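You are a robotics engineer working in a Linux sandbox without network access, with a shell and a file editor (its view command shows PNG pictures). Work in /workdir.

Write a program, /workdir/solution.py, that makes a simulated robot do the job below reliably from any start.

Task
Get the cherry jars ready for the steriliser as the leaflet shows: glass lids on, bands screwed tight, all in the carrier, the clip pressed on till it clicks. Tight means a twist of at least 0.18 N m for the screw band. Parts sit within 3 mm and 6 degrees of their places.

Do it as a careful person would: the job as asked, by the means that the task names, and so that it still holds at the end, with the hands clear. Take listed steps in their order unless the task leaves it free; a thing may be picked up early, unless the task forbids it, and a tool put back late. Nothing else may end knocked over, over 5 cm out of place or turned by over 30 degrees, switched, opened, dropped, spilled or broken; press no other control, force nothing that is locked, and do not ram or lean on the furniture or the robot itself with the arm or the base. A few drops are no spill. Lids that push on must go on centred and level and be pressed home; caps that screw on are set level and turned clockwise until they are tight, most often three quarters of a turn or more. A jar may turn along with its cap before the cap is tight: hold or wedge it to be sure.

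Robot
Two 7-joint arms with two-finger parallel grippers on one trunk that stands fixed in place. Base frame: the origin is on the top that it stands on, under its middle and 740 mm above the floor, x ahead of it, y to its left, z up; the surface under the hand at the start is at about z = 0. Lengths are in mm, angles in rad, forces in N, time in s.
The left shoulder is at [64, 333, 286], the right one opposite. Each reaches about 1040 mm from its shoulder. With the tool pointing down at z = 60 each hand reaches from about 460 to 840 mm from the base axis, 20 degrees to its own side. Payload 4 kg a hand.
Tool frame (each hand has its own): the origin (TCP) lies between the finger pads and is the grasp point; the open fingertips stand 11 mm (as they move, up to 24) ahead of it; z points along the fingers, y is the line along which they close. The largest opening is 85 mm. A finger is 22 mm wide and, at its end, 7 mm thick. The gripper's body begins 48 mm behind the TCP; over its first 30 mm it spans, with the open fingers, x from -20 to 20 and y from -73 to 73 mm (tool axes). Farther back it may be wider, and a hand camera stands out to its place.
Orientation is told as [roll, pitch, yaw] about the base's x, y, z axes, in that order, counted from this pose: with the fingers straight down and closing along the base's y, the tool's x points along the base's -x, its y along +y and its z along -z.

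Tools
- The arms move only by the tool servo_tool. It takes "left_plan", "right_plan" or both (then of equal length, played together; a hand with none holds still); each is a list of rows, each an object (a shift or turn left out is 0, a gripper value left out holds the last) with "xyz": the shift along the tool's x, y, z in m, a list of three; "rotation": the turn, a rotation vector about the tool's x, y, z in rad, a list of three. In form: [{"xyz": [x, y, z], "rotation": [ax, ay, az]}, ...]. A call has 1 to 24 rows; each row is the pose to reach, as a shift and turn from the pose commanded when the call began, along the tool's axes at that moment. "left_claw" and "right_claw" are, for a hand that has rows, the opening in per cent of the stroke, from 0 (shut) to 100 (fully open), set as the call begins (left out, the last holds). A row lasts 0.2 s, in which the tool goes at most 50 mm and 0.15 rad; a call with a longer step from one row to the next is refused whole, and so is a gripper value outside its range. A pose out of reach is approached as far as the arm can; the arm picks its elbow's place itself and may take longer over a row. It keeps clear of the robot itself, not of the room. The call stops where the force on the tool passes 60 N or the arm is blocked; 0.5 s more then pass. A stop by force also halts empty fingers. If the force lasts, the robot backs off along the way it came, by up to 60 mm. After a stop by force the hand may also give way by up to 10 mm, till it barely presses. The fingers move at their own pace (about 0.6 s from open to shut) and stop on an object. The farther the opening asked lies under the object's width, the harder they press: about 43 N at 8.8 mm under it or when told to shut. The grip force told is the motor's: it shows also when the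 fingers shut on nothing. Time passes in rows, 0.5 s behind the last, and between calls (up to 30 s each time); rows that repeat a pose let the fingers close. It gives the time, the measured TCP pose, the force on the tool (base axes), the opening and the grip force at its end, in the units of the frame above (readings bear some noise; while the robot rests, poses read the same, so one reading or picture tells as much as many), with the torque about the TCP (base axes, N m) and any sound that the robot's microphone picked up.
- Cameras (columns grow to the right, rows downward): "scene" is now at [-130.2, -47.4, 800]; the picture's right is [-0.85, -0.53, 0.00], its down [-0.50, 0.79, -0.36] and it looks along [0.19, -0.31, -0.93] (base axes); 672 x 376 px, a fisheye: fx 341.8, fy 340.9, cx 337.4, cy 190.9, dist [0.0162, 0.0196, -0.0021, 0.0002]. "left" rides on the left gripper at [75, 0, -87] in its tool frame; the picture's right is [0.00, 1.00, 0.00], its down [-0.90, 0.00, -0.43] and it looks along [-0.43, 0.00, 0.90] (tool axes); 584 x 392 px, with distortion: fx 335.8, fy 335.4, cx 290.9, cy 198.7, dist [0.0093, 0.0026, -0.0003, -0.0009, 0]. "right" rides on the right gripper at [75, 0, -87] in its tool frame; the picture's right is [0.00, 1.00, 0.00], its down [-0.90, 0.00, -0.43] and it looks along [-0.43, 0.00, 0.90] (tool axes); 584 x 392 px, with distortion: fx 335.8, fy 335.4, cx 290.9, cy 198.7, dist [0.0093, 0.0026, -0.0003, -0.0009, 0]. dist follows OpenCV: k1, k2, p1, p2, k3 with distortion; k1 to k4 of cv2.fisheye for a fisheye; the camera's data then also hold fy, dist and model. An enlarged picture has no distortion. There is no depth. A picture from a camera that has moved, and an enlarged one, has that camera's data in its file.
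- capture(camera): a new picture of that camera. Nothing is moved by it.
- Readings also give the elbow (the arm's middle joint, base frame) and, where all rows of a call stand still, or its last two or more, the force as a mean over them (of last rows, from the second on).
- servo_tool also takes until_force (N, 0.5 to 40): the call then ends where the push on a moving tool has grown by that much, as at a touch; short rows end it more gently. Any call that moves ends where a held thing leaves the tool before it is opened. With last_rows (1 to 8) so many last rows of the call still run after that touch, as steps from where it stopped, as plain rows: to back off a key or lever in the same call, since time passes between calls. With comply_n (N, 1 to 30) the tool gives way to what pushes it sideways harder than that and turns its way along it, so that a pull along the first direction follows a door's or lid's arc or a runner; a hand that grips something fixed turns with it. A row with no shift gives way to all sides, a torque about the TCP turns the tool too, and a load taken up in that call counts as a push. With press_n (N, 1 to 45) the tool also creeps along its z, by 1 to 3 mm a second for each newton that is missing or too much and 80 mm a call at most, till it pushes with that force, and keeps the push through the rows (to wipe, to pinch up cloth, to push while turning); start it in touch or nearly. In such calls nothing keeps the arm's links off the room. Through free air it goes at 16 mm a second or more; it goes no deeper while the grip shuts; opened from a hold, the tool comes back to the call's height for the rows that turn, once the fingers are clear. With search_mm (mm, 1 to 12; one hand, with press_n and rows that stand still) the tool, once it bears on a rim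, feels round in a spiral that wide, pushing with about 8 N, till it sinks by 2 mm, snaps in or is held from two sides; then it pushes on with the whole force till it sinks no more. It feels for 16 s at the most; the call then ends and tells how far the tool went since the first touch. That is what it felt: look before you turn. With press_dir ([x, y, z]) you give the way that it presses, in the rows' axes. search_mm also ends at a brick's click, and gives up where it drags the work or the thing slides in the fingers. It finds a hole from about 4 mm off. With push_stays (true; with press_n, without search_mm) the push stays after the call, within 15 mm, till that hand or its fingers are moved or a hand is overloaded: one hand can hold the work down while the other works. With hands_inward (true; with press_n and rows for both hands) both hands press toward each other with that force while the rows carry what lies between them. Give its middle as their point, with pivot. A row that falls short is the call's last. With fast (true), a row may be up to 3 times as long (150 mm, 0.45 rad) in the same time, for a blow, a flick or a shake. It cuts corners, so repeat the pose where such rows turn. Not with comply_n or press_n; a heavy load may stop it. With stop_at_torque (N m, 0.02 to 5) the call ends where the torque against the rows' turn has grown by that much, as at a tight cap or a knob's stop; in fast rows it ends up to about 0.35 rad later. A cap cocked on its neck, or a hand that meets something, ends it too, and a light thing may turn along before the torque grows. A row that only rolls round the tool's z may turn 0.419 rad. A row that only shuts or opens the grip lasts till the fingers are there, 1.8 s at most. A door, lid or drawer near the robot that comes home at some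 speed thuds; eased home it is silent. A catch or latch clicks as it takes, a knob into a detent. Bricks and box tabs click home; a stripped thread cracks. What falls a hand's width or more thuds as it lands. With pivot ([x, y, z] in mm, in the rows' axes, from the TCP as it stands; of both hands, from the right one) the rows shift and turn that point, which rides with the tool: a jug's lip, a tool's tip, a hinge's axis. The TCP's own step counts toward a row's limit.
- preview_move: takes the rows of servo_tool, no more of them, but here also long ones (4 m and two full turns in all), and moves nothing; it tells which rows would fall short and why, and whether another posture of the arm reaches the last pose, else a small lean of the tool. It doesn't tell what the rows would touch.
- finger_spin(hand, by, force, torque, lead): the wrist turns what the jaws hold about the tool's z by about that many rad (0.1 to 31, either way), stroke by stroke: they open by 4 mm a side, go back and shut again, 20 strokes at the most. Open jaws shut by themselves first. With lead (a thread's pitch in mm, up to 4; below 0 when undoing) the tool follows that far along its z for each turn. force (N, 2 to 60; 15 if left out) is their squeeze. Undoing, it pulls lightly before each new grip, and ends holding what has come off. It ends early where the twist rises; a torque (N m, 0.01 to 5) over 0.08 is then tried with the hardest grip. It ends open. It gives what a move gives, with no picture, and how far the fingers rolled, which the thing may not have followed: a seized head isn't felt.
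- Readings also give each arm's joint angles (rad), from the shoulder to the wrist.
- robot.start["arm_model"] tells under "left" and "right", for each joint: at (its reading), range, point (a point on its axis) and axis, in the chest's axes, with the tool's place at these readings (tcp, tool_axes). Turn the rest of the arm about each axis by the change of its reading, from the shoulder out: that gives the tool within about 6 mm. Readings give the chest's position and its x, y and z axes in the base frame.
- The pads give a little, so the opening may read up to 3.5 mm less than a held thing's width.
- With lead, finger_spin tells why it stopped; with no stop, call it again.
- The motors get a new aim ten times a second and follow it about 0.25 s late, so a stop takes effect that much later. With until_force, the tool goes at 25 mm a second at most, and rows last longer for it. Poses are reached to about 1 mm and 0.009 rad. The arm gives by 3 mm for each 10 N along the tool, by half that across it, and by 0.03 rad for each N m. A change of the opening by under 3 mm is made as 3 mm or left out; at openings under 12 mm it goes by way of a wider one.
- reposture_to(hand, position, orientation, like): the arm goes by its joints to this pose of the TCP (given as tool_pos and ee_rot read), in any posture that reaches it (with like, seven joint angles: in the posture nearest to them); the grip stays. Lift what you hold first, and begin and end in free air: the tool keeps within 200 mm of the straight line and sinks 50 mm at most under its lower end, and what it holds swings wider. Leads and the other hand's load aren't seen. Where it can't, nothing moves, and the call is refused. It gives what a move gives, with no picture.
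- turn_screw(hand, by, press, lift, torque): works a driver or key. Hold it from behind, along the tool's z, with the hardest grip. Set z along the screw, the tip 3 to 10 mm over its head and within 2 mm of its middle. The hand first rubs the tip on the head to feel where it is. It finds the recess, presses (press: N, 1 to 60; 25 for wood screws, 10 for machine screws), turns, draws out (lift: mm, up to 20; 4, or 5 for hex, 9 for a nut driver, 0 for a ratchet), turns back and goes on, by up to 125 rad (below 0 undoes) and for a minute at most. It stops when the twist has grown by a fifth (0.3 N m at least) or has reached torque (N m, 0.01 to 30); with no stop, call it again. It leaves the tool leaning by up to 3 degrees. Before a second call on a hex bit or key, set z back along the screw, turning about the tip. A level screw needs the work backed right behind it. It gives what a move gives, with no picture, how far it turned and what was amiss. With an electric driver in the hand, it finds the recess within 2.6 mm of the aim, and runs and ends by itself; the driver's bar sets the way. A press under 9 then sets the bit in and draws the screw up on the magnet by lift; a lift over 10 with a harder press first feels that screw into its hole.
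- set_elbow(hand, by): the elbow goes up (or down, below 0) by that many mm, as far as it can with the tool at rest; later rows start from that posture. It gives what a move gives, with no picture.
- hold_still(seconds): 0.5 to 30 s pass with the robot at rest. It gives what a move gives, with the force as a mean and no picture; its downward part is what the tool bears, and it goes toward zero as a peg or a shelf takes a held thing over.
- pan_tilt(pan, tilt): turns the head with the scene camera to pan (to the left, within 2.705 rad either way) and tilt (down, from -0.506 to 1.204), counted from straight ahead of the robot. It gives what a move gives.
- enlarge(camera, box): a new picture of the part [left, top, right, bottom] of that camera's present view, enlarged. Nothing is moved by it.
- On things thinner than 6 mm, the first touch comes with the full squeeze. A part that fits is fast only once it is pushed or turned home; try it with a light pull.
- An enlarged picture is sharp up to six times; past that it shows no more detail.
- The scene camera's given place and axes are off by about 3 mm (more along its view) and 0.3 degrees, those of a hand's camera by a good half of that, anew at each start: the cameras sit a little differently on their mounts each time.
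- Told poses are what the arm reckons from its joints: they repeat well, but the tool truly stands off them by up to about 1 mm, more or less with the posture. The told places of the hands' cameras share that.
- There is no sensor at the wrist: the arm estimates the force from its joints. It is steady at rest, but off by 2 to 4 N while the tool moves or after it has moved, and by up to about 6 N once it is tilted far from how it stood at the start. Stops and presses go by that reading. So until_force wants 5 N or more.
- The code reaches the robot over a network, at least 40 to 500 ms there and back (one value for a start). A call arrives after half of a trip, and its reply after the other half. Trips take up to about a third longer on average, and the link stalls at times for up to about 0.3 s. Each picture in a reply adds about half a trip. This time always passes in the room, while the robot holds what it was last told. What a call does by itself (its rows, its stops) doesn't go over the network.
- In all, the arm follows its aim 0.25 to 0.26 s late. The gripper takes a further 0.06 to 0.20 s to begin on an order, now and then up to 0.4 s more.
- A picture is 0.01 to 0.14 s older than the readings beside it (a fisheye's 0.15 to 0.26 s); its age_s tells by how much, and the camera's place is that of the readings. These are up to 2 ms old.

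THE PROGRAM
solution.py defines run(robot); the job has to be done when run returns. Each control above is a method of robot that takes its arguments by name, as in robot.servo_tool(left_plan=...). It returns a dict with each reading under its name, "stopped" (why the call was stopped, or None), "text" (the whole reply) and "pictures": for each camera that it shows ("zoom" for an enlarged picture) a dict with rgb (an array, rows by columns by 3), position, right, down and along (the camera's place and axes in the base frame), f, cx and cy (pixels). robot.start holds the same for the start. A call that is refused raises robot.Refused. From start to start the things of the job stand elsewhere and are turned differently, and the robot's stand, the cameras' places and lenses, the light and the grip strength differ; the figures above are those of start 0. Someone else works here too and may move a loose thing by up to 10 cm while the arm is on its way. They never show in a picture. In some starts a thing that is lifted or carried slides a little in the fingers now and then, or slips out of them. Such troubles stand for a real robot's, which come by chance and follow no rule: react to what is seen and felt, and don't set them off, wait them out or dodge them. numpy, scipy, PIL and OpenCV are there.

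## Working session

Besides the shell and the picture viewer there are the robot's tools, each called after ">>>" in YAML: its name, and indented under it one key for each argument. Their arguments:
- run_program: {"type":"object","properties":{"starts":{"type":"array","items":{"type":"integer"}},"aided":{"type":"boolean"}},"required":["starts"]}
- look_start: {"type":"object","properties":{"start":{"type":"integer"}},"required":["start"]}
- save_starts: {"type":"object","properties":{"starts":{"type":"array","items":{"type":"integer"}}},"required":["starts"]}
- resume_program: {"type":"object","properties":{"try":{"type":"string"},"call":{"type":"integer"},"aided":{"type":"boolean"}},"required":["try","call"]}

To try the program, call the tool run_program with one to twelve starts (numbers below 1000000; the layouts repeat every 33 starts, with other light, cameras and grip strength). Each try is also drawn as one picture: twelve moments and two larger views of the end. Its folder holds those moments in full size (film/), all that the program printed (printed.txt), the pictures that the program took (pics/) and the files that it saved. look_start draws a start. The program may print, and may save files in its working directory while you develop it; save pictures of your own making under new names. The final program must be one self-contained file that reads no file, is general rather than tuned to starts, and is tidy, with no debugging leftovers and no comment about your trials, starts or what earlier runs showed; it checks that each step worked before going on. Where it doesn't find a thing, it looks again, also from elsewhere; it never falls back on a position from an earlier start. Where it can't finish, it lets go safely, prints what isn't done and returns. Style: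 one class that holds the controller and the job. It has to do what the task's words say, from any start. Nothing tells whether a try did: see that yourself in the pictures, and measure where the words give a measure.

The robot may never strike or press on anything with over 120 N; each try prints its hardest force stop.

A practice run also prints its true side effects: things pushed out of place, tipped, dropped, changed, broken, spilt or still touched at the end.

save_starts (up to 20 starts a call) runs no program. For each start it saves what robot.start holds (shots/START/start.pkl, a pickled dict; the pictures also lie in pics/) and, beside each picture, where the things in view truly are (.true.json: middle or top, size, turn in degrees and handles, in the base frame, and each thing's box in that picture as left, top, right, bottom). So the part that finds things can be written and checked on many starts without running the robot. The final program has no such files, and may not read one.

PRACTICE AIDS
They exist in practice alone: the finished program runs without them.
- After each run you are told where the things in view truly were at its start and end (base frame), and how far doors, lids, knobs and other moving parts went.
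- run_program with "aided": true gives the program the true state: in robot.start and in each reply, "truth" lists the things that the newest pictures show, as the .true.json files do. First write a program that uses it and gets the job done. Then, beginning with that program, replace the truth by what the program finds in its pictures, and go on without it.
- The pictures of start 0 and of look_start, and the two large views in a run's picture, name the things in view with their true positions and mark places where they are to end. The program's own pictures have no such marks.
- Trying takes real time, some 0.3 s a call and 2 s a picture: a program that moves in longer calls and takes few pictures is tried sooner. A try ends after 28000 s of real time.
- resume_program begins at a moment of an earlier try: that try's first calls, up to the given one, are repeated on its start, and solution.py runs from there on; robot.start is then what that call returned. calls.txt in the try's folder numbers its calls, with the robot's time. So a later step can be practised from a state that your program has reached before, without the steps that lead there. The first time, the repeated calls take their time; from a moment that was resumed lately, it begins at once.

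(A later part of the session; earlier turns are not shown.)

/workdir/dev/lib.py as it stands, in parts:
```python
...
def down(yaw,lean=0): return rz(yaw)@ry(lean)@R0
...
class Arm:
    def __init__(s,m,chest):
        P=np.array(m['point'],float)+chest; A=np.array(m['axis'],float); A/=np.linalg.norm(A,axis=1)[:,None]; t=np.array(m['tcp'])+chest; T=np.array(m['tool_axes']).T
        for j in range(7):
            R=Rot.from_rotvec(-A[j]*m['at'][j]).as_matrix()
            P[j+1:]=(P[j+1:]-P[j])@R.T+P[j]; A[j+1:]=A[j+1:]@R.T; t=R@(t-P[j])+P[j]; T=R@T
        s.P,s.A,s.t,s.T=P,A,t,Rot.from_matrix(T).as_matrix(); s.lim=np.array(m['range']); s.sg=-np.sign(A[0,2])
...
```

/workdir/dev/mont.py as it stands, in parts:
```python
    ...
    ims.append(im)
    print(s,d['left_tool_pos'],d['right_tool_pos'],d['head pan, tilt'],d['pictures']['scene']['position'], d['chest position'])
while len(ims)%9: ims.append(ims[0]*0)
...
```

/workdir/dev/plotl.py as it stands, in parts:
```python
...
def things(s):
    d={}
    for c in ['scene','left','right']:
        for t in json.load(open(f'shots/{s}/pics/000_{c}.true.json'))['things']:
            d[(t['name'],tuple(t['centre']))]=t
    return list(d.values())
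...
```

View /workdir/dev/t.jpg

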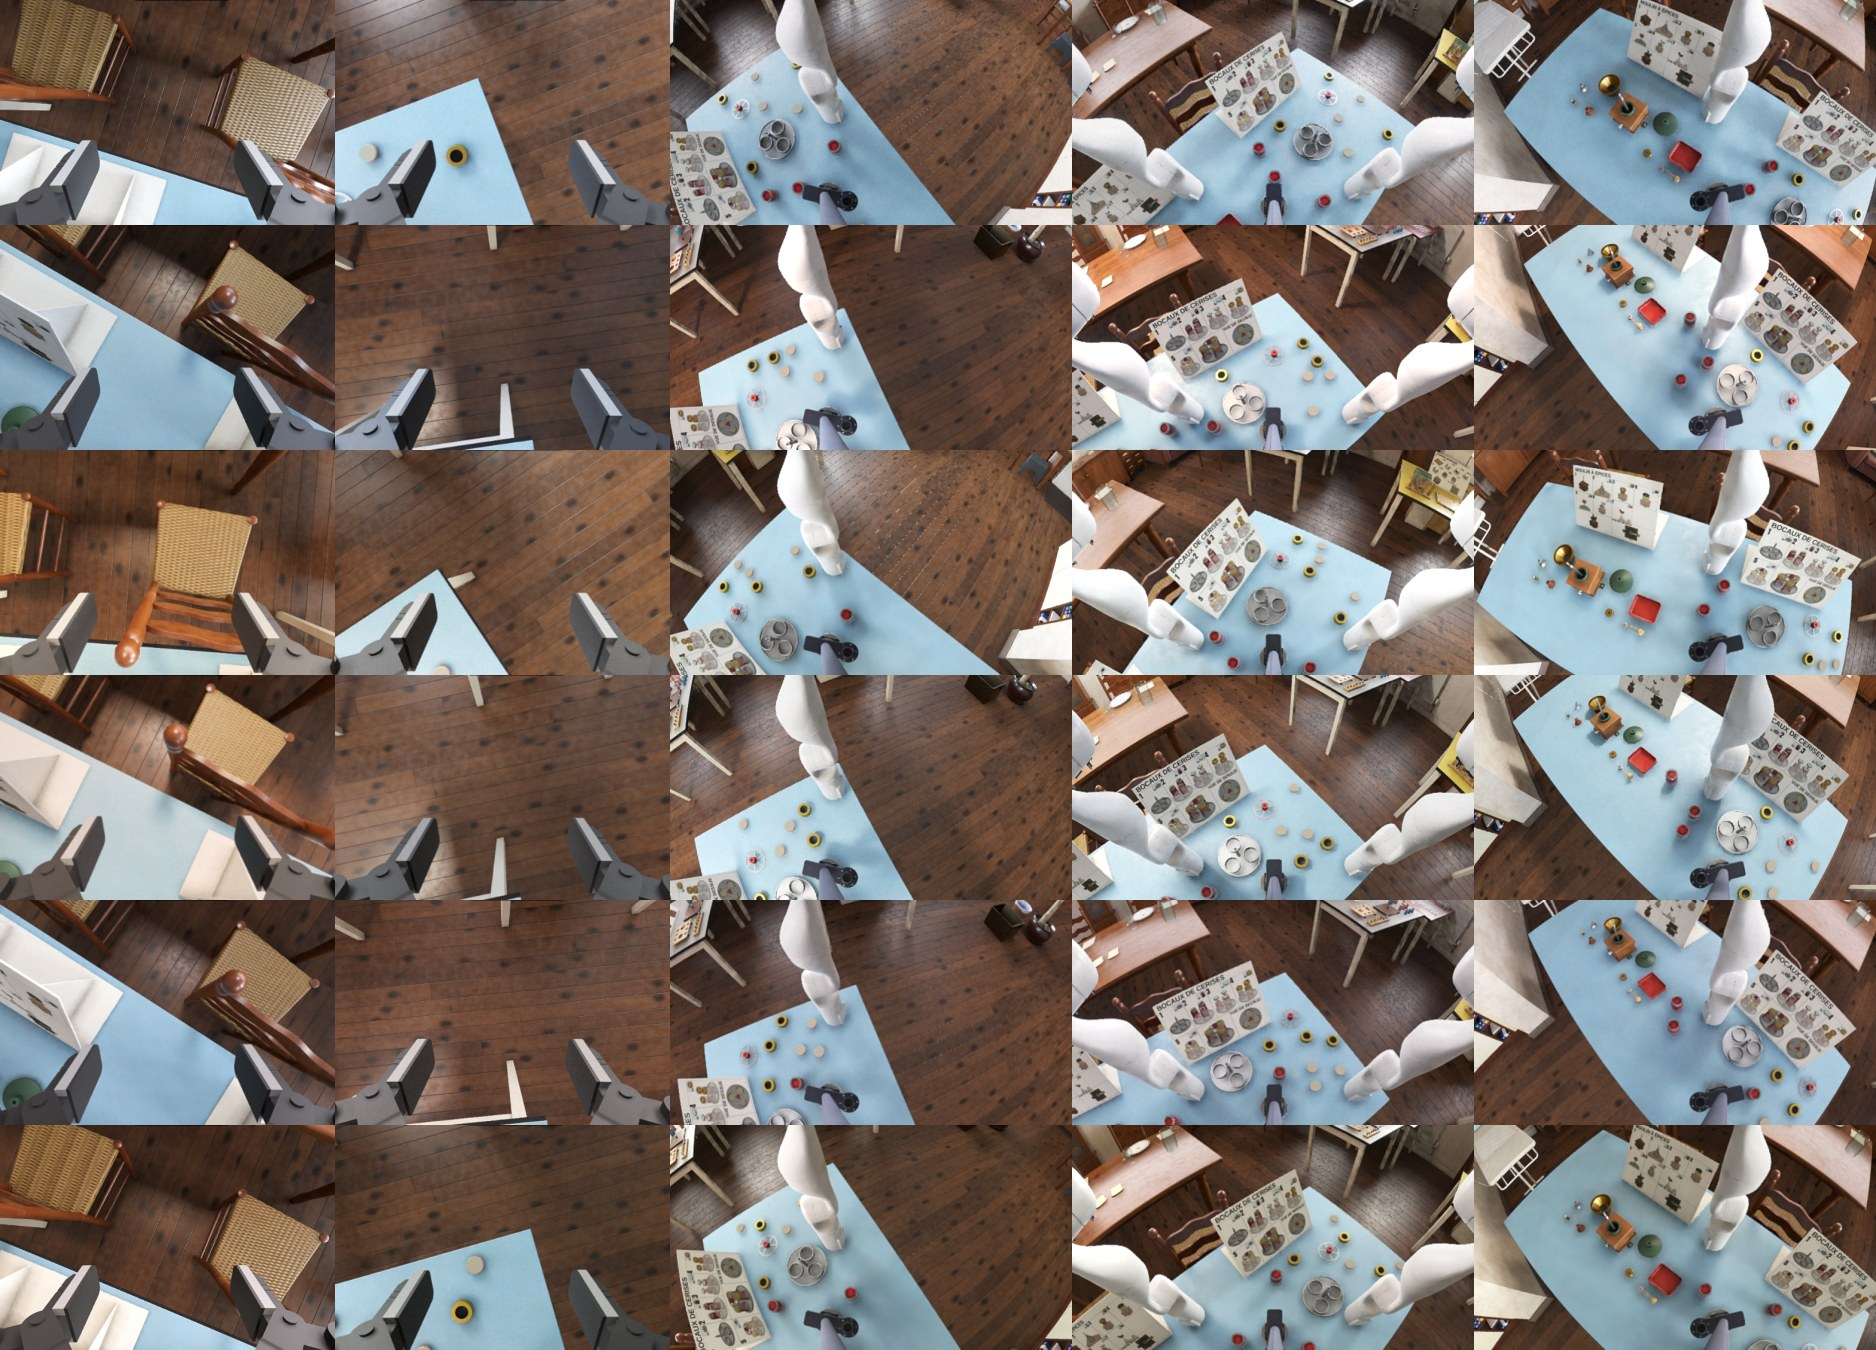

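```bash
cd /workdir && mkdir -p src && cat > src/a_head.py <<'E'
"""Gets the cherry jars ready for the steriliser.

The order is the leaflet's: jars into the carrier's rings, glass lids on, bands
screwed tight, clip pressed onto the post. Lengths are in mm, angles in rad.
A pose is (x, y, z, yaw, lean): the fingers always close along a level line, and
the hand may lean about that line.
"""
import itertools
from types import SimpleNamespace

import cv2
import numpy as np
from scipy.spatial.transform import Rotation

SIDE = {"left": 1, "right": -1}
OTHER = {"left": "right", "right": "left"}
DOWN = np.diag([-1.0, 1.0, -1.0])
UP = np.array([0.0, 0.0, 1.0, 0.0, 0.0])
TURN = np.array([0.0, 0.0, 0.0, 1.0, 0.0])
YAWS = np.arange(24) * np.pi / 12

# nip: height of the grip above the part's foot; depth: how far ahead of the TCP that lies;
# seat: height of the part's foot once it is set on its place.
KINDS = {
    "jar": SimpleNamespace(radius=26.0, height=78.0, width=52.0, nip=42.0, depth=8.0, seat=4.0),
    "lid": SimpleNamespace(radius=23.0, height=14.0, width=46.0, nip=11.5, depth=16.0, seat=76.0),
    "band": SimpleNamespace(radius=27.5, height=21.0, width=54.0, nip=13.0, depth=14.0, seat=77.0),
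    "clip": SimpleNamespace(radius=52.0, height=28.0, width=27.0, nip=18.0, depth=14.5, seat=92.5),
}
RING_ORBIT = 47.5
BAND_DOWN = 71.0
HOVER = 90.0
FREE_Z = 200.0

# The rigid part of a hand as balls in its tool frame: x, y, z, radius.
HAND_BALLS = np.array(
    [(0, y, -68, 21) for y in (-12, 12)]
    + [(0, 0, z, 39) for z in (-115, -150, -190, -230, -270)]
    + [(-41, y, z, 14) for y in (-8, 8) for z in (-91, -110)]
    + [(81, y, -101, 19) for y in (-8, 8)]
    + [(55, y, -155, 25) for y in (-26, 0, 26)]
    + [(52, 0, -118, 15), (0, 0, -309, 52)], float)
# The camera mast's bracket, pole and head as rods: one end, the other end, radius.
MAST_RODS = [((5, 0, 135), (-140, 0, 150), 40), ((-45, 0, 150), (-165, 0, 750), 32),
             ((-120, -40, 790), (-120, 40, 790), 70)]
MAST_FOOT = (-30, 0, 52, 120)
LEAFLET = SimpleNamespace(half=210.0, depth=193.0, height=265.0, slant=0.47)


class JarPacker:
    """The controller and the job."""

    def __init__(self, robot):
        self.robot = robot
        self.state = dict(robot.start)
        self.arms = {hand: self.read_arm(robot.start["arm_model"][hand]) for hand in SIDE}
        self.parked = {hand: self.posture(hand, self.park_pose(hand)[None])[0] for hand in SIDE}
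        self.loose = []
        self.leaflets = []
        self.clutter = []
        self.carrier = None
        self.rings = [SimpleNamespace(at=None, holds=[]) for _ in range(3)]

E
cat > src/b_kin.py <<'E'
    # ------------------------------------------------------------------ kinematics

    def read_arm(self, model):
        """The arm's joints in the base frame."""
        chest = np.array(self.state["chest position"], float)
        points = np.array(model["point"], float) + chest
        axes = np.array(model["axis"], float)
        axes /= np.linalg.norm(axes, axis=1, keepdims=True)
        return SimpleNamespace(
            points=points, axes=axes, skew=np.cross(np.eye(3)[None], axes[:, None]),
            at=np.array(model["at"], float), limits=np.array(model["range"], float),
            tcp=np.array(model["tcp"]) + chest,
            tool=Rotation.from_matrix(np.array(model["tool_axes"]).T).as_matrix(),
            shoulder=np.r_[points[0, :2], points[1, 2]], links=(420.8, 314.3, 309.5))

    @staticmethod
    def wrap(angle):
        return (angle + np.pi) % (2 * np.pi) - np.pi

    @staticmethod
    def frame(pose):
        """The tool's axes, as columns, at these poses."""
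        c, s = np.cos(pose[..., 3]), np.sin(pose[..., 3])
        cl, sl = np.cos(pose[..., 4]), np.sin(pose[..., 4])
        rows = [[-c * cl, -s, -c * sl], [-s * cl, c, -s * sl], [sl, 0 * c, -cl]]
        return np.stack([np.stack(row, -1) for row in rows], -2)

    def chain(self, hand, q):
        """Joint points, joint axes, TCP and tool axes for a batch of postures."""
        arm = self.arms[hand]
        turn, shift = np.tile(np.eye(3), (len(q), 1, 1)), np.zeros((len(q), 3))
        points, axes = [], []
        for point, axis, skew, angle in zip(arm.points, arm.axes, arm.skew, (q - arm.at).T):
            points.append(turn @ point + shift)
            axes.append(turn @ axis)
            angle = angle[:, None, None]
            turn = turn @ (np.eye(3) + np.sin(angle) * skew + (1 - np.cos(angle)) * (skew @ skew))
            shift = points[-1] - turn @ point
        return np.stack(points, 1), np.stack(axes, 1), turn @ arm.tcp + shift, turn @ arm.tool

    def pursue(self, hand, q, poses, steps):
        """Goes to the poses with the least joint motion, as the arm's servo does."""
        wanted = self.frame(poses)
        for _ in range(steps):
            points, axes, tcp, tool = self.chain(hand, q)
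            error = np.c_[(poses[:, :3] - tcp) / 300, np.cross(tool, wanted, axis=1).sum(2) / 2]
            jac = np.concatenate([np.cross(axes, tcp[:, None] - points) / 300, axes], 2)
            gram = jac.transpose(0, 2, 1) @ jac + 1e-4 * np.eye(6)
            q = q + np.clip((jac @ np.linalg.solve(gram, error[..., None]))[..., 0], -0.4, 0.4)
        return q, np.linalg.norm(error, axis=1)

    def posture(self, hand, poses, bend=1):
        """Elbow-up postures for these poses, with the wrist bent down (1) or up (-1)."""
        arm, side, tool = self.arms[hand], SIDE[hand], self.frame(poses)
        upper, fore, last = arm.links
        x, y, z = (poses[:, :3] - last * tool[..., 2] - arm.shoulder).T
        cosine = (x * x + y * y + z * z - upper ** 2 - fore ** 2) / (2 * upper * fore)
        elbow, swing = np.arccos(np.clip(cosine, -1, 1)), np.arctan2(y, x)
        pitch = np.arctan2(np.hypot(x, y), z) - np.arctan2(
            fore * np.sin(elbow), upper + fore * np.cos(elbow))
        forearm = Rotation.from_euler("ZY", np.c_[swing, pitch + elbow]).as_matrix()
        m = forearm.transpose(0, 2, 1) @ tool * [-1, -1, 1]
        q = np.c_[-side * swing, pitch, 0 * x, elbow,
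                  side * np.arctan2(bend * m[:, 1, 2], bend * m[:, 0, 2]),
                  bend * np.arccos(np.clip(m[:, 2, 2], -1, 1)),
                  side * np.arctan2(bend * m[:, 2, 1], -bend * m[:, 2, 0])]
        return self.pursue(hand, q, poses, 3)[0]

    def park_pose(self, hand, swing=1.12, reach=270.0):
        """Out of the way and in line with the head's view, with the hand's camera looking down."""
        swing *= SIDE[hand]
        place = self.arms[hand].shoulder[:2] + reach * np.array([np.cos(swing), np.sin(swing)])
        return np.r_[place, 400.0, swing + np.pi, 0.25]

    # ------------------------------------------------------------------ clearance

    def balls(self, hand, q, opening):
        """The hand, forearm and upper arm as balls: centres per posture, and radii."""
        tip = 11 + 13.5 * np.sqrt(max(0.0, 1 - (opening / 85) ** 2))
        pad = opening / 2
        finger = [(x, pad + 6.5, tip - back, 7) for x in (-5, 5) for back in (7, 18, 30)]
        finger += [(0, pad + 16, tip - 47, 16), (0, pad / 2 + 35, tip / 2 - 64, 17), (0, 54, -82, 17)]
        own = np.vstack([finger, np.array(finger) * [1, -1, 1, 1], HAND_BALLS])
        points, _, tcp, tool = self.chain(hand, q)
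        share = np.linspace(0.2, 1, 5)[:, None]
        links = [points[:, a, None] * (1 - share) + points[:, b, None] * share for a, b in ((5, 3), (3, 1))]
        centres = np.concatenate([tcp[:, None] + own[:, :3] @ tool.transpose(0, 2, 1)] + links, 1)
        return centres, np.r_[own[:, 3], [48] * 5, [54] * 5]

    def columns(self, skip=()):
        """What stands on the table as upright cylinders with a margin: x, y, radius, top."""
        found = [MAST_FOOT, *self.clutter, *((*arm.shoulder[:2], 56, 290) for arm in self.arms.values())]
        for part in self.loose:
            if not any(part is other for other in skip):
                kind = KINDS[part.kind]
                found.append((*part.at[:2], kind.radius + 5, part.at[2] + kind.height + 4))
        if self.carrier is not None:
            found += [(*self.carrier[:2], 85, 16), (*self.carrier[:2], 8, 94), (*self.carrier[:2], 5, 115)]
            for ring in self.rings:
                filled = ring.holds and not any(ring is other for other in skip)
                found.append((*ring.at, 29, 84 + 8 * (len(ring.holds) - 1)) if filled else (*ring.at, 31, 25))
        return np.array(found, float)

    def distance(self, points, skip=()):
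        """How far these points are from everything but the arms and the table."""
        columns = self.columns(skip)
        x, y, z = (points[..., i, None] for i in range(3))
        aside, above = np.hypot(x - columns[:, 0], y - columns[:, 1]) - columns[:, 2], z - columns[:, 3]
        outside = np.hypot(np.maximum(aside, 0), np.maximum(above, 0))
        least = (outside + np.minimum(np.maximum(aside, above), 0)).min(-1)
        for start, end, radius in MAST_RODS:
            offset, rod = points - start, np.subtract(end, start)
            along = np.clip(offset @ rod / (rod @ rod), 0, 1)
            least = np.minimum(least, np.linalg.norm(offset - along[..., None] * rod, axis=-1) - radius)
        for x0, y0, facing in self.leaflets:
            c, s = np.cos(facing), np.sin(facing)
            dx, dy, z = points[..., 0] - x0, points[..., 1] - y0, points[..., 2]
            deep, wide = dx * c + dy * s, np.abs(dy * c - dx * s) - LEAFLET.half
            face = z * np.sin(LEAFLET.slant) - deep * np.cos(LEAFLET.slant)
            section = np.max([face, deep - LEAFLET.depth, z - LEAFLET.height], 0)
            least = np.minimum(least, np.hypot(np.maximum(section, 0), np.maximum(wide, 0)) - 12)
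        return least

    def margin(self, hand, q, opening, skip=(), other=None):
        """Room to spare in mm for each posture; a joint's nearness to its stop counts too."""
        centres, radii = self.balls(hand, q, opening)
        room = (self.distance(centres[:, :-3], skip) - radii[:-3]).min(1)
        room = np.minimum(room, 8 * ((centres[..., 2] - radii)[:, :-10].min(1) - 1))
        theirs, sizes = other or self.balls(OTHER[hand], self.parked[OTHER[hand]][None], 85)
        pairs = ((centres, radii, theirs, sizes + 3),
                 (centres[:, :-11], radii[:-11], centres[:, -5:], radii[-5:] + 8))
        for first, first_radii, second, second_radii in pairs:
            squares = (first ** 2).sum(-1)[..., None] + (second ** 2).sum(-1)[:, None]
            apart = np.sqrt(np.abs(squares - 2 * first @ second.transpose(0, 2, 1)))
            room = np.minimum(room, (apart - first_radii[:, None] - second_radii).min((1, 2)))
        limits = self.arms[hand].limits
        slack = np.minimum(q - limits[:, 0], limits[:, 1] - q) - [0.1, 0.1, 0.1, 0.05, 0.1, 0.08, 0.1]
        return np.min([room, 200 * slack.min(1), 200 * (q[:, 3] - 0.3)], 0)

    def rehearse(self, hand, q, paths, opening, skip=(), other=None):
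        """Plays a batch of paths in the model; gives each one's least margin and last posture."""
        least = np.full(len(paths), 30.0)
        for poses in paths.transpose(1, 0, 2):
            alive = least > 0
            if not alive.any():
                break
            q = q.copy()
            q[alive], error = self.pursue(hand, q[alive], poses[alive], 3)
            room = self.margin(hand, q[alive], opening, skip, other)
            least[alive] = np.minimum(least[alive], np.where(error < 0.02, room, -1))
        return least, q

E
cat > src/c_plan.py <<'E'
    # ------------------------------------------------------------------ planning

    @staticmethod
    def line(start, end, step=35.0, turn=0.12):
        """Poses from start (left out) to end, in short steps."""
        change = end - start
        count = max(np.linalg.norm(change[:3]) / step, np.linalg.norm(change[3:]) / turn, 1)
        return np.linspace(start, end, int(np.ceil(count)) + 1)[1:]

    def grip_pose(self, name, foot, yaw, lean):
        """Where the TCP is when it holds a part whose foot is at this place."""
        kind = KINDS[name]
        yaw, lean = np.broadcast_arrays(yaw, lean)
        pose = np.stack([0 * yaw + foot[0], 0 * yaw + foot[1], foot[2] + kind.nip + 3 * abs(lean), yaw, lean], -1)
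        pose[..., :3] -= kind.depth * self.frame(pose)[..., 2]
        return pose

    def sweep(self, hand, start, end):
        """A level path round the arm's own base, which keeps the wrist's roll within its range."""
        arm = self.arms[hand]
        ends = np.array([start, end])
        wrist = ends[:, :2] - arm.links[2] * self.frame(ends)[:, :2, 2] - arm.shoulder[:2]
        swing, reach = np.arctan2(wrist[:, 1], wrist[:, 0]), np.hypot(*wrist.T)
        roll = self.wrap(ends[:, 3] - swing - np.pi)
        count = 2 + int(max(np.hypot(np.ptp(reach), np.ptp(swing) * (reach.max() + 60)) / 35,
                            (np.ptp(roll) + np.ptp(swing)) / 0.12))
        swing, reach, roll, height = (np.linspace(*v, count) for v in (swing, reach, roll, ends[:, 2]))
        path = np.c_[arm.shoulder[0] + reach * np.cos(swing), arm.shoulder[1] + reach * np.sin(swing),
                     height, swing + np.pi + roll, 0 * roll + start[4]]
        path[:, :2] += arm.links[2] * self.frame(path)[:, :2, 2]
        return path

    def rate_columns(self, hand, poses, opening, skip):
        """Margins for coming straight down from free air to each of these poses."""
        entries = poses.copy()
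        entries[:, 2] = np.maximum(poses[:, 2] + HOVER, FREE_Z)
        share = np.array([0, 0.4, 0.7, 0.85, 1])[:, None]
        paths = entries[:, None] * (1 - share) + poses[:, None] * share
        return self.rehearse(hand, self.posture(hand, entries), paths, opening, skip)[0], entries

    def plan_carries(self, part, goals, leans):
        """Yields ways to take the part to one of the goals, the most comfortable first."""
        kind, options = KINDS[part.kind], []
        for hand, lean in itertools.product(SIDE, leans):
            takes = self.grip_pose(part.kind, part.at, YAWS, lean)
            take_room, entries = self.rate_columns(hand, takes, kind.width + 20, [part])
            if take_room.max() <= 0:
                continue
            swing = np.arctan2(*(part.at[:2] - self.arms[hand].shoulder[:2])[::-1])
            for goal in goals:
                puts = self.grip_pose(part.kind, goal.foot, goal.yaws, lean)
                put_room = self.rate_columns(hand, puts, kind.width + 12, [part, goal.ring])[0]
                turn = np.arctan2(*(goal.foot[:2] - self.arms[hand].shoulder[:2])[::-1])
                rolls = self.wrap(YAWS - swing - np.pi)[:, None], self.wrap(goal.yaws - turn - np.pi)
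                cost = (150 / (take_room.clip(0)[:, None] + 2) + 100 / (put_room.clip(0) + 2) + goal.costs
                        + 2 * abs(rolls[0] - rolls[1]) + 50 * abs(lean) + 3 * (hand != self.busy)
                        + np.linalg.norm(goal.foot - part.at) / 100)
                cost[(take_room[:, None] <= 0) | (put_room <= 0)] = np.inf
                for flat in np.argsort(cost, axis=None)[:8]:
                    i, j = np.unravel_index(flat, cost.shape)
                    if np.isfinite(cost[i, j]):
                        options.append((cost[i, j], hand, goal, entries[i], takes[i], puts[j]))
        for cost, hand, goal, entry, take, put in sorted(options, key=lambda option: option[0])[:40]:
            q = self.posture(hand, entry[None])
            low = self.rehearse(hand, q, self.line(entry, take)[None], kind.width + 20, [part])[1]
            path = self.plan_lift(hand, low, part, take, put, goal)
            if path is not None:
                yield SimpleNamespace(hand=hand, goal=goal, entry=entry, q=q[0], take=take, put=put, path=path, cost=cost)

    def plan_lift(self, hand, q, part, take, put, goal):
        """The lowest clear path from the grip to the pose above the goal, or None."""
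        kind = KINDS[part.kind]
        above = put + UP * HOVER
        for height in (128, 170, 230, 300):
            level = take[2] - part.at[2] + height
            ends = [np.r_[pose[:2], max(level, floor), pose[3:]] for pose, floor in ((take, 0), (put, above[2]))]
            arc = self.sweep(hand, *ends)
            arc[:, 3] += np.round((take[3] - arc[0, 3]) / (2 * np.pi)) * 2 * np.pi
            last = np.r_[put[:3], arc[-1, 3:]]
            path = np.vstack([self.line(take, arc[0]), arc[1:], self.line(arc[-1], last + UP * HOVER)])
            load = arc[:, :3] + kind.depth * self.frame(arc)[..., 2]
            if self.distance(load, [part]).min() < min(kind.radius, kind.nip) + 8:
                continue
            whole = np.vstack([path, self.line(path[-1], last)])
            if self.rehearse(hand, q, whole[None], kind.width + 4, [part, goal.ring])[0][0] > 0:
                return path
        return None

    def ring_goal(self, name, ring):
        """A place in the carrier. The fingers go past its post and the neighbouring jars."""
        inward = np.arctan2(*(self.carrier[:2] - ring.at)[::-1])
        offsets = np.linspace(-0.75, 0.75, 7)
        sides = (0,) if name == "jar" else (0, np.pi)
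        yaws = np.concatenate([inward + side + offsets for side in sides])
        return SimpleNamespace(ring=ring, foot=np.r_[ring.at, KINDS[name].seat], yaws=yaws,
                               costs=np.tile(4 * abs(offsets), len(sides)))

    def post_goal(self):
        return SimpleNamespace(ring=None, foot=np.r_[self.carrier[:2], KINDS["clip"].seat], yaws=YAWS, costs=0)

    def table_goals(self, part):
        """Free spots on the table that both hands reach upright."""
        x, y = np.meshgrid(np.arange(140.0, 560, 20), np.arange(-300.0, 301, 20))
        spots = np.c_[x.ravel(), y.ravel(), np.full(x.size, 5.0)]
        room = self.distance(spots, [part]) - KINDS[part.kind].radius
        reach = np.array([np.hypot(*(spots - arm.shoulder)[:, :2].T) for arm in self.arms.values()])
        good = (room > 12) & (reach.min(0) > 280) & (reach.max(0) < 660) & self.on_table(spots)
        cost = np.where(good, np.linalg.norm(spots - part.at, axis=1) / 10 - np.minimum(room, 45), np.inf)
        goals = []
        while len(goals) < 4 and np.isfinite(cost.min()):
            spot = spots[cost.argmin()]
            goals.append(SimpleNamespace(ring=None, foot=spot * [1, 1, 0], yaws=YAWS, costs=0))
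            cost[np.linalg.norm(spots - spot, axis=1) < 70] = np.inf
        return goals

    def plan_twists(self, ring):
        """Yields ways to screw a band down with one hand and tighten it while the other holds the jar."""
        inward = np.arctan2(*(self.carrier[:2] - ring.at)[::-1])
        foot = np.r_[ring.at, BAND_DOWN]
        tops = []
        for hand, side in itertools.product(SIDE, (0, np.pi)):
            grip = self.grip_pose("band", foot, inward + side, 0.0)
            entry = np.r_[grip[:2], FREE_Z, grip[3:]]
            path = np.vstack([self.line(a, b, turn=0.25) for a, b in itertools.pairwise(
                [entry, grip, grip + TURN * STROKE, grip - TURN * STROKE, grip])])
            q = self.posture(hand, entry[None])
            room, low = self.rehearse(hand, q, path[None], 62, [ring])
            if room[0] > 0:
                tops.append((hand, entry, q[0], grip, low))
        open_air = np.array([320.0, 0.0]) - ring.at
        shifts = [(0, 0, 0), (0, 0, 50), (0, 0, 105), (0, 0, 160), (*(open_air / 2), 160), (*open_air, 160)]
        for shift in shifts:
            options = []
            for (hand, entry, q, grip, low), roll in itertools.product(tops, (0, -0.5, 0.5, -1.1, 1.1)):
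                if shift[2] == 0 and abs(roll) > 0.6:
                    continue
                station = grip + [*shift, roll, 0]
                lift = np.vstack([self.line(grip, grip + UP * shift[2]), self.line(grip + UP * shift[2], station)])
                room, high = self.rehearse(hand, low, lift[None], 62, [ring])
                if room[0] <= 0:
                    continue
                stroke = np.tile(high, (3, 1)) + np.outer([-TIGHT_STROKE, 0, TIGHT_STROKE], np.eye(7)[6])
                if self.margin(hand, stroke, 62, [ring]).min() <= 0:
                    continue
                centres, radii = self.balls(hand, stroke, 62)
                top = centres.reshape(1, -1, 3), np.tile(radii, 3)
                for cost, hold in self.plan_holds(OTHER[hand], ring, np.add((*ring.at, 4), shift), top):
                    options.append((cost + abs(roll), SimpleNamespace(
                        hand=hand, entry=entry, q=q, grip=grip, lift=lift, hold=hold, shift=shift, cost=cost)))
            for _, plan in sorted(options, key=lambda option: option[0])[:6]:
                yield plan

    def plan_holds(self, hand, ring, foot, top):
        """Ways for this hand to take the body of a jar, whose foot is at that place, from the side."""
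        yaw, lean = (grid.ravel() for grid in np.meshgrid(np.arange(36) * np.pi / 18, (1.15, 1.28, 1.45)))
        grips = np.c_[np.tile(foot + [0, 0, 42 if foot[2] < 10 else 28], (len(yaw), 1)), yaw, lean]
        grips[:, :3] -= 4 * self.frame(grips)[..., 2]
        found = []
        for bend in (-1, 1):
            near = grips[self.margin(hand, self.posture(hand, grips, bend), 70, [ring], top) > 0]
            if not len(near):
                continue
            backs = near.copy()
            backs[:, :3] -= 65 * self.frame(near)[..., 2]
            entries = backs.copy()
            entries[:, 2] = np.maximum(backs[:, 2], 180)
            entries[:, :2] -= 50 * self.frame(near)[:, :2, 2]
            paths = np.concatenate([np.linspace(entries, backs, 5, axis=1), np.linspace(backs, near, 5, axis=1)[:, 1:]], 1)
            q = self.posture(hand, entries, bend)
            room = self.rehearse(hand, q, paths, 70, [ring], top)[0]
            for i in np.argsort(-room)[:2]:
                if room[i] > 1:
                    found.append((100 / (room[i] + 2) + 0.3 * np.abs(q[i]).max(), SimpleNamespace(
                        entry=entries[i], q=q[i], back=backs[i], grip=near[i])))
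        return found

E
sed -i 's/^FREE_Z = 200.0/FREE_Z = 200.0\nSTROKE = 0.8\nTIGHT_STROKE = 0.25/' src/a_head.py
cat > dev/tplan.py <<'E'
import sys,time,pickle,json; sys.path.insert(0,'/workdir/dev')
src=''.join(open(f'/workdir/src/{n}.py').read() for n in('a_head','b_kin','c_plan'))
exec(src)
from plotl import things
NM={'cherry jar':'jar','glass lid':'lid','screw band':'band','spring clip':'clip'}
def world(s):
    st=pickle.load(open(f'/workdir/shots/{s}/start.pkl','rb')); j=JarPacker(SimpleNamespace(start=st)); j.busy=None
    j.on_table=lambda p:np.ones(len(p),bool)
    for t in things(s):
        c=np.array(t['centre']); a=np.radians(t['yaw'])
        if t['name'] in NM: j.loose.append(SimpleNamespace(kind=NM[t['name']],at=np.r_[c[:2],0]))
        if t['name']=='jar carrier':
            j.carrier=np.r_[c[:2],a+np.pi/2]
            for k,r in enumerate(j.rings): b=a+np.pi/2+k*2*np.pi/3; r.at=c[:2]+47.5*np.array([np.cos(b),np.sin(b)])
        if t['name']=='jar leaflet':
            f=a+np.pi/2; d=np.array([np.cos(f),np.sin(f)]); j.leaflets.append((*(c[:2]-96.5*d),f)); j.leaflets.append((*(c[:2]-96.5*d+790*np.array([-d[1],d[0]])),f))
    if s==5: j.loose.append(SimpleNamespace(kind='lid',at=np.array([182,-445,0.])))
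    if s==27: j.loose.append(SimpleNamespace(kind='lid',at=np.array([270,-609,0.])))
    return j
def job(s):
    j=world(s); out=[]; t0=time.time()
    for lv,name in enumerate(('jar','lid','band','clip')):
        for part in sorted([p for p in j.loose if p.kind==name],key=lambda p:np.linalg.norm(p.at[:2]-j.carrier[:2])):
            for leg in range(2):
                goals=[j.post_goal()] if name=='clip' else [j.ring_goal(name,r) for r in j.rings if len(r.holds)==lv]
                p=next(j.plan_carries(part,goals,(0,0.3,-0.3)),None)
                if p is not None: break
                p=next(j.plan_carries(part,j.table_goals(part),(0,0.3,-0.3,0.55,-0.55)),None)
                if p is None: break
                out.append(f'relay:{p.hand[0]}{p.take[4]:+.1f}h{p.path[:,2].max():.0f}'); part.at=p.goal.foot; p=None
            if p is None: out.append(f'FAIL {name}{part.at}'); ring=goals[0].ring
            else:
                out.append(f'{name[0]}{p.hand[0].upper()}'+(f'{p.take[4]:+.1f}' if p.take[4] else '')+(f'h{p.path[:,2].max():.0f}' if p.path[:,2].max()>215 else '')+f'({p.cost:.0f})'); ring=p.goal.ring; j.busy=p.hand
            j.loose=[q for q in j.loose if q is not part]
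            if ring is not None: ring.holds.append(name)
        if name=='band':
            for ring in j.rings:
                p=next(j.plan_twists(ring),None)
                out.append('TFAIL' if p is None else f'T{p.hand[0]}{np.round(p.shift).astype(int).tolist() if p.shift[0] else p.shift[2]}({p.cost:.0f})')
    print(s,' '.join(out),f'{time.time()-t0:.0f}s',flush=True)
if __name__=='__main__':
    for s in (map(int,sys.argv[1:]) if sys.argv[1:] else range(33)): job(s)
E
export OMP_NUM_THREADS=1; python dev/tplan.py 16 3 7
```

```text
16 jR(17) jR(15) jL(19) lL(10) lR(15) lR-0.3(27) bR(11) bR(10) bL(15) Tr0(14) Tl0(10) Tr0(9) cL(33) 5s
3 jL(17) jR(17) jR-0.3(32) lL(13) lR(14) lL(15) bL(12) bL(20) bR(15) Tl0(15) Tr0(8) Tr0(8) cR(32) 5s
7 jR-0.3(57) jR-0.3(31) relay:l-0.3h351 jR(16) lR(10) lR-0.3(27) lR(18) bR(11) bL(18) bL+0.3(35) Tr105(9) Tr0(9) Tl0(9) cR(35) 6s
```

```bash
cd /workdir && export OMP_NUM_THREADS=1; (python dev/tplan.py $(seq 0 2 32) > /tmp/a.txt 2>&1 &  python dev/tplan.py $(seq 1 2 31) > /tmp/b.txt 2>&1; wait); sort -n /tmp/a.txt /tmp/b.txt
```

```text
0 jL(18) jL(19) jL-0.3(35) lL(9) lR(13) lR(16) bR(10) bR(16) bR(17) Tl105(7) Tl0(9) Tl0(9) cR(33) 8s
1 jR(17) jR(15) jR(16) lL-0.3(30) lL(11) lL+0.3(27) bL(10) bL-0.3(26) bR(16) Tl0(16) Tr0(9) Tr0(12) cR(33) 5s
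2 jR(17) jR(15) jR(15) lL-0.3(30) lR(15) lR(18) bL(14) bL(10) bL-0.3(37) Tr0(16) Tl0(8) Tl0(9) cR(37) 5s
3 jL(17) jR(17) jR-0.3(32) lL(13) lR(14) lL(15) bL(12) bL(20) bR(15) Tl0(15) Tr0(8) Tr0(8) cR(32) 6s
4 jR-0.3(35) jR-0.3(33) relay:l-0.6h280 jR(15) lL(20) lL-0.3(29) lL+0.3(31) bR(13) bL(15) bR(16) Tr105(8) Tr0(8) Tl0(12) cR(32) 5s
5 jR(17) jR(15) jR(16) lL(13) lL(10) lL+0.3(33) bL-0.3(28) bL(10) bR(15) Tl0(9) Tl0(8) Tr0(9) cR(33) 6s
6 jR-0.3(35) jR(16) jL(24) lL(12) lL-0.3(27) lR(15) bR(10) bL(30) bL(14) Tr0(12) Tl0(10) Tl50(18) cL(32) 6s
7 jR-0.3(57) jR-0.3(31) relay:l-0.3h351 jR(16) lR(10) lR-0.3(27) lR(18) bR(11) bL(18) bL+0.3(35) Tr105(9) Tr0(9) Tl0(9) cR(35) 7s
8 jL-0.3(34) jR-0.3(37) jL(21) lL(10) lL(11) lL(11) bL(10) bL(10) bR(15) Tl0(32) Tr0(14) Tr0(10) cR(32) 6s
9 jR(17) jR(15) jR(16) lR(9) lL(13) lL+0.3(27) bL(10) bL(11) bR(15) Tr105(8) Tr0(9) Tr0(13) cR(32) 7s
10 jR(17) jR-0.3(34) jL(19) lL(9) lL(11) lL(12) bL(10) bL(12) bL(13) Tr0(17) Tr0(11) Tr0(9) cL(32) 5s
11 jL(17) jL(14) jR(19) lL(12) lR(15) lR(13) bR(11) bR-0.3(26) bR(12) Tl105(7) Tl0(8) Tl0(9) cR(32) 7s
12 jR(17) jR(14) jR(15) lR(12) lR+0.3(26) lL-0.3(37) bL(10) bR(15) bR-0.3(28) Tr0(29) Tl0(9) Tl0(9) cR(32) 5s
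13 jR(17) jR(16) jR-0.3(35) lL+0.3(28) lL+0.3(26) lR(16) bR(12) bR(11) bR(12) Tl105(7) Tl0(25) Tl0(10) cR(33) 7s
14 jR(17) jR(15) jL(20) lL(10) lR(14) lR(12) bL(13) bR(24) bL(18) Tl50(17) Tr0(8) Tl0(10) cR(35) 6s
15 jL(18) jL(15) jL(15) lR+0.3(29) lR(11) lR(12) bL(13) bR(13) bR(11) Tl0(9) Tl105(7) Tl0(8) cR(32) 6s
16 jR(17) jR(15) jL(19) lL(10) lR(15) lR-0.3(27) bR(11) bR(10) bL(15) Tr0(14) Tl0(10) Tr0(9) cL(33) 5s
17 jR(17) jR(15) jL(20) lL(11) lL(12) lR(16) bR(10) bL-0.3(29) bL+0.3(31) Tl0(12) Tr0(8) Tl105(7) cL(33) 7s
18 jL(18) jR(18) jR(16) lR(11) lR(23) lR(16) bL+0.3(29) bR(15) bR(12) Tr0(10) Tr0(10) Tl0(9) cR(32) 5s
19 jR(18) jL-0.3(44) relay:l-0.3h351 jR(31) lR-0.3(28) lL-0.3(30) relay:l-0.3h156 lR(19) bR(10) bR(12) bR-0.3(33) Tr0(13) Tr105(10) TFAIL cR(33) 11s
20 jR(17) jR(15) jR(15) lL(13) lL-0.3(27) lL-0.3(27) bL(10) bR(15) bR(12) Tr0(10) Tl50(10) Tl0(10) cR(33) 5s
21 jR(17) jL(18) jR(22) lR(10) lL(14) lL+0.3(29) bR(15) bL(15) bR(15) Tl0(8) Tr0(13) Tl0(14) cR(33) 6s
22 jL(17) jR(29) jL(19) lL(9) lL(11) lL(13) bL(12) bL-0.3(26) bR(16) Tr50(25) Tr0(8) Tr0(8) cR(32) 5s
23 jR(17) jR(15) jL(31) lL(10) lL(11) lL-0.3(27) bR(13) bL(14) bL(11) Tr50(30) Tl0(8) Tl0(10) cR(36) 5s
24 jR(17) jR(16) jR(18) lL(13) lL-0.3(31) lL+0.3(27) bL(10) bR(15) bR(15) Tl50(17) Tr0(16) Tl0(9) cL(35) 7s
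25 jR(19) jR(15) jR-0.3(32) lR(10) lL(14) lL-0.3(28) bL(10) bR(14) bR(12) Tl0(17) Tl0(10) Tr0(12) cR(32) 4s
26 jR(25) jL(19) jL(16) lL(9) lL(10) lL(12) bL(10) bL(11) bL-0.3(31) Tr0(14) Tr0(9) Tl0(9) cR(37) 4s
27 jL(17) jL-0.3(45) relay:r+0.0h178 jL(24) lL+0.3(25) relay:r+0.0h156 lL(20) relay:r+0.0h156 lL(16) bL(10) relay:r-0.3h155 bL(16) bL+0.3(30) Tl0(31) Tl0(8) TFAIL cL(32) 6s
28 jL(17) jL(15) jL(16) lL(10) lL(10) lL-0.3(29) bL+0.3(26) bR(21) relay:r-0.6h155 bL(14) Tr0(12) Tl0(22) Tr0(9) cR(35) 6s
29 jR(21) jR(15) jR(17) lR(12) lR-0.3(26) lR(11) bL(13) bR(14) bL-0.3(32) Tl0(16) Tr0(8) Tr0(9) cL(32) 4s
30 jL(17) jL(16) jL-0.3(32) lL(10) lL(9) lL(11) bR(14) bR(11) bL-0.3(35) Tr0(17) Tl0(10) Tl0(9) cL(32) 4s
31 jR(18) jR(16) jR(16) lL(13) lL(10) lL+0.3(31) bL(10) bL(10) bL+0.3(29) Tl0(16) Tl0(9) Tl0(9) cR(37) 6s
32 jR(17) jR(14) jR(16) lR(11) lR(10) lR(10) bL(13) bL(11) bL(15) Tl50(17) Tl0(10) Tl0(10) cR(36) 5s
```

```bash
cd /workdir && export OMP_NUM_THREADS=1; cat > /tmp/d.py <<'E'
import sys; sys.path.insert(0,'/workdir/dev')
from tplan import *
for s in (19,27):
    j=world(s); j.loose=[p for p in j.loose if p.kind=='clip']
    for r in j.rings: r.holds=['jar','lid','band']
    ring=j.rings[2]; print(s,ring.at,j.carrier)
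    inward=np.arctan2(*(j.carrier[:2]-ring.at)[::-1])
    for hand in SIDE:
      for side in (0,np.pi):
        P=j.grip_pose('band',np.r_[ring.at,71],inward+side+np.linspace(-1,1,11),0.)
        q=j.posture(hand,P); print(hand,side,np.round(j.margin(hand,q,62,[ring])),np.round(q[[0,-1],6],2))
E
python /tmp/d.py
```

```text
19 [143.86010222 223.31924816] [148.         176.           3.75245789]
left 0 [-50. -50. -50. -50. -50. -50. -50. -50. -50. -50. -50.] [-1.55  2.73]
left 3.141592653589793 [-50. -50. -50. -50. -50. -50. -50. -50. -50. -50. -50.] [ 1.59 -0.41]
right 0 [  6.   9.  12.   8.  -0.  -5. -13. -20. -20. -19. -11.] [-0.76  1.24]
right 3.141592653589793 [  6.   9.  12.  -6. -29.  11.  23.  17.  12.   9.   6.] [ 2.38 -1.9 ]
27 [ 158.06342728 -247.62729121] [ 149.         -201.            0.71558499]
left 0 [-28. -25. -15. -11.  -4.   5.   5.   2.   1.   5.   6.] [ 0.98 -1.02]
left 3.141592653589793 [  6.   9.  12.  17.  -2. -33.   5.   2.   1.   5.   6.] [-2.16  2.12]
right 0 [-54. -54. -54. -54. -54. -54. -54. -54. -54. -54. -54.] [-3.07 -1.07]
right 3.141592653589793 [-54. -54. -54. -54. -54. -54. -54. -54. -54. -54. -54.] [0.08 2.07]
```

```bash
cd /workdir && python - <<'E'
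import pickle,cv2,numpy as np
d=pickle.load(open('runs/021_start39/survey.pkl','rb'))
a=d['pics'][0][1]['rgb'][:,:,::-1]; b=d['pics'][3][1]['rgb'][:,:,::-1]
b=cv2.resize(b[100:296,60:280],None,fx=2,fy=2,interpolation=cv2.INTER_CUBIC)
cv2.imwrite('dev/t.jpg',np.hstack([a,b]))
E
```

```text
(no output)
```

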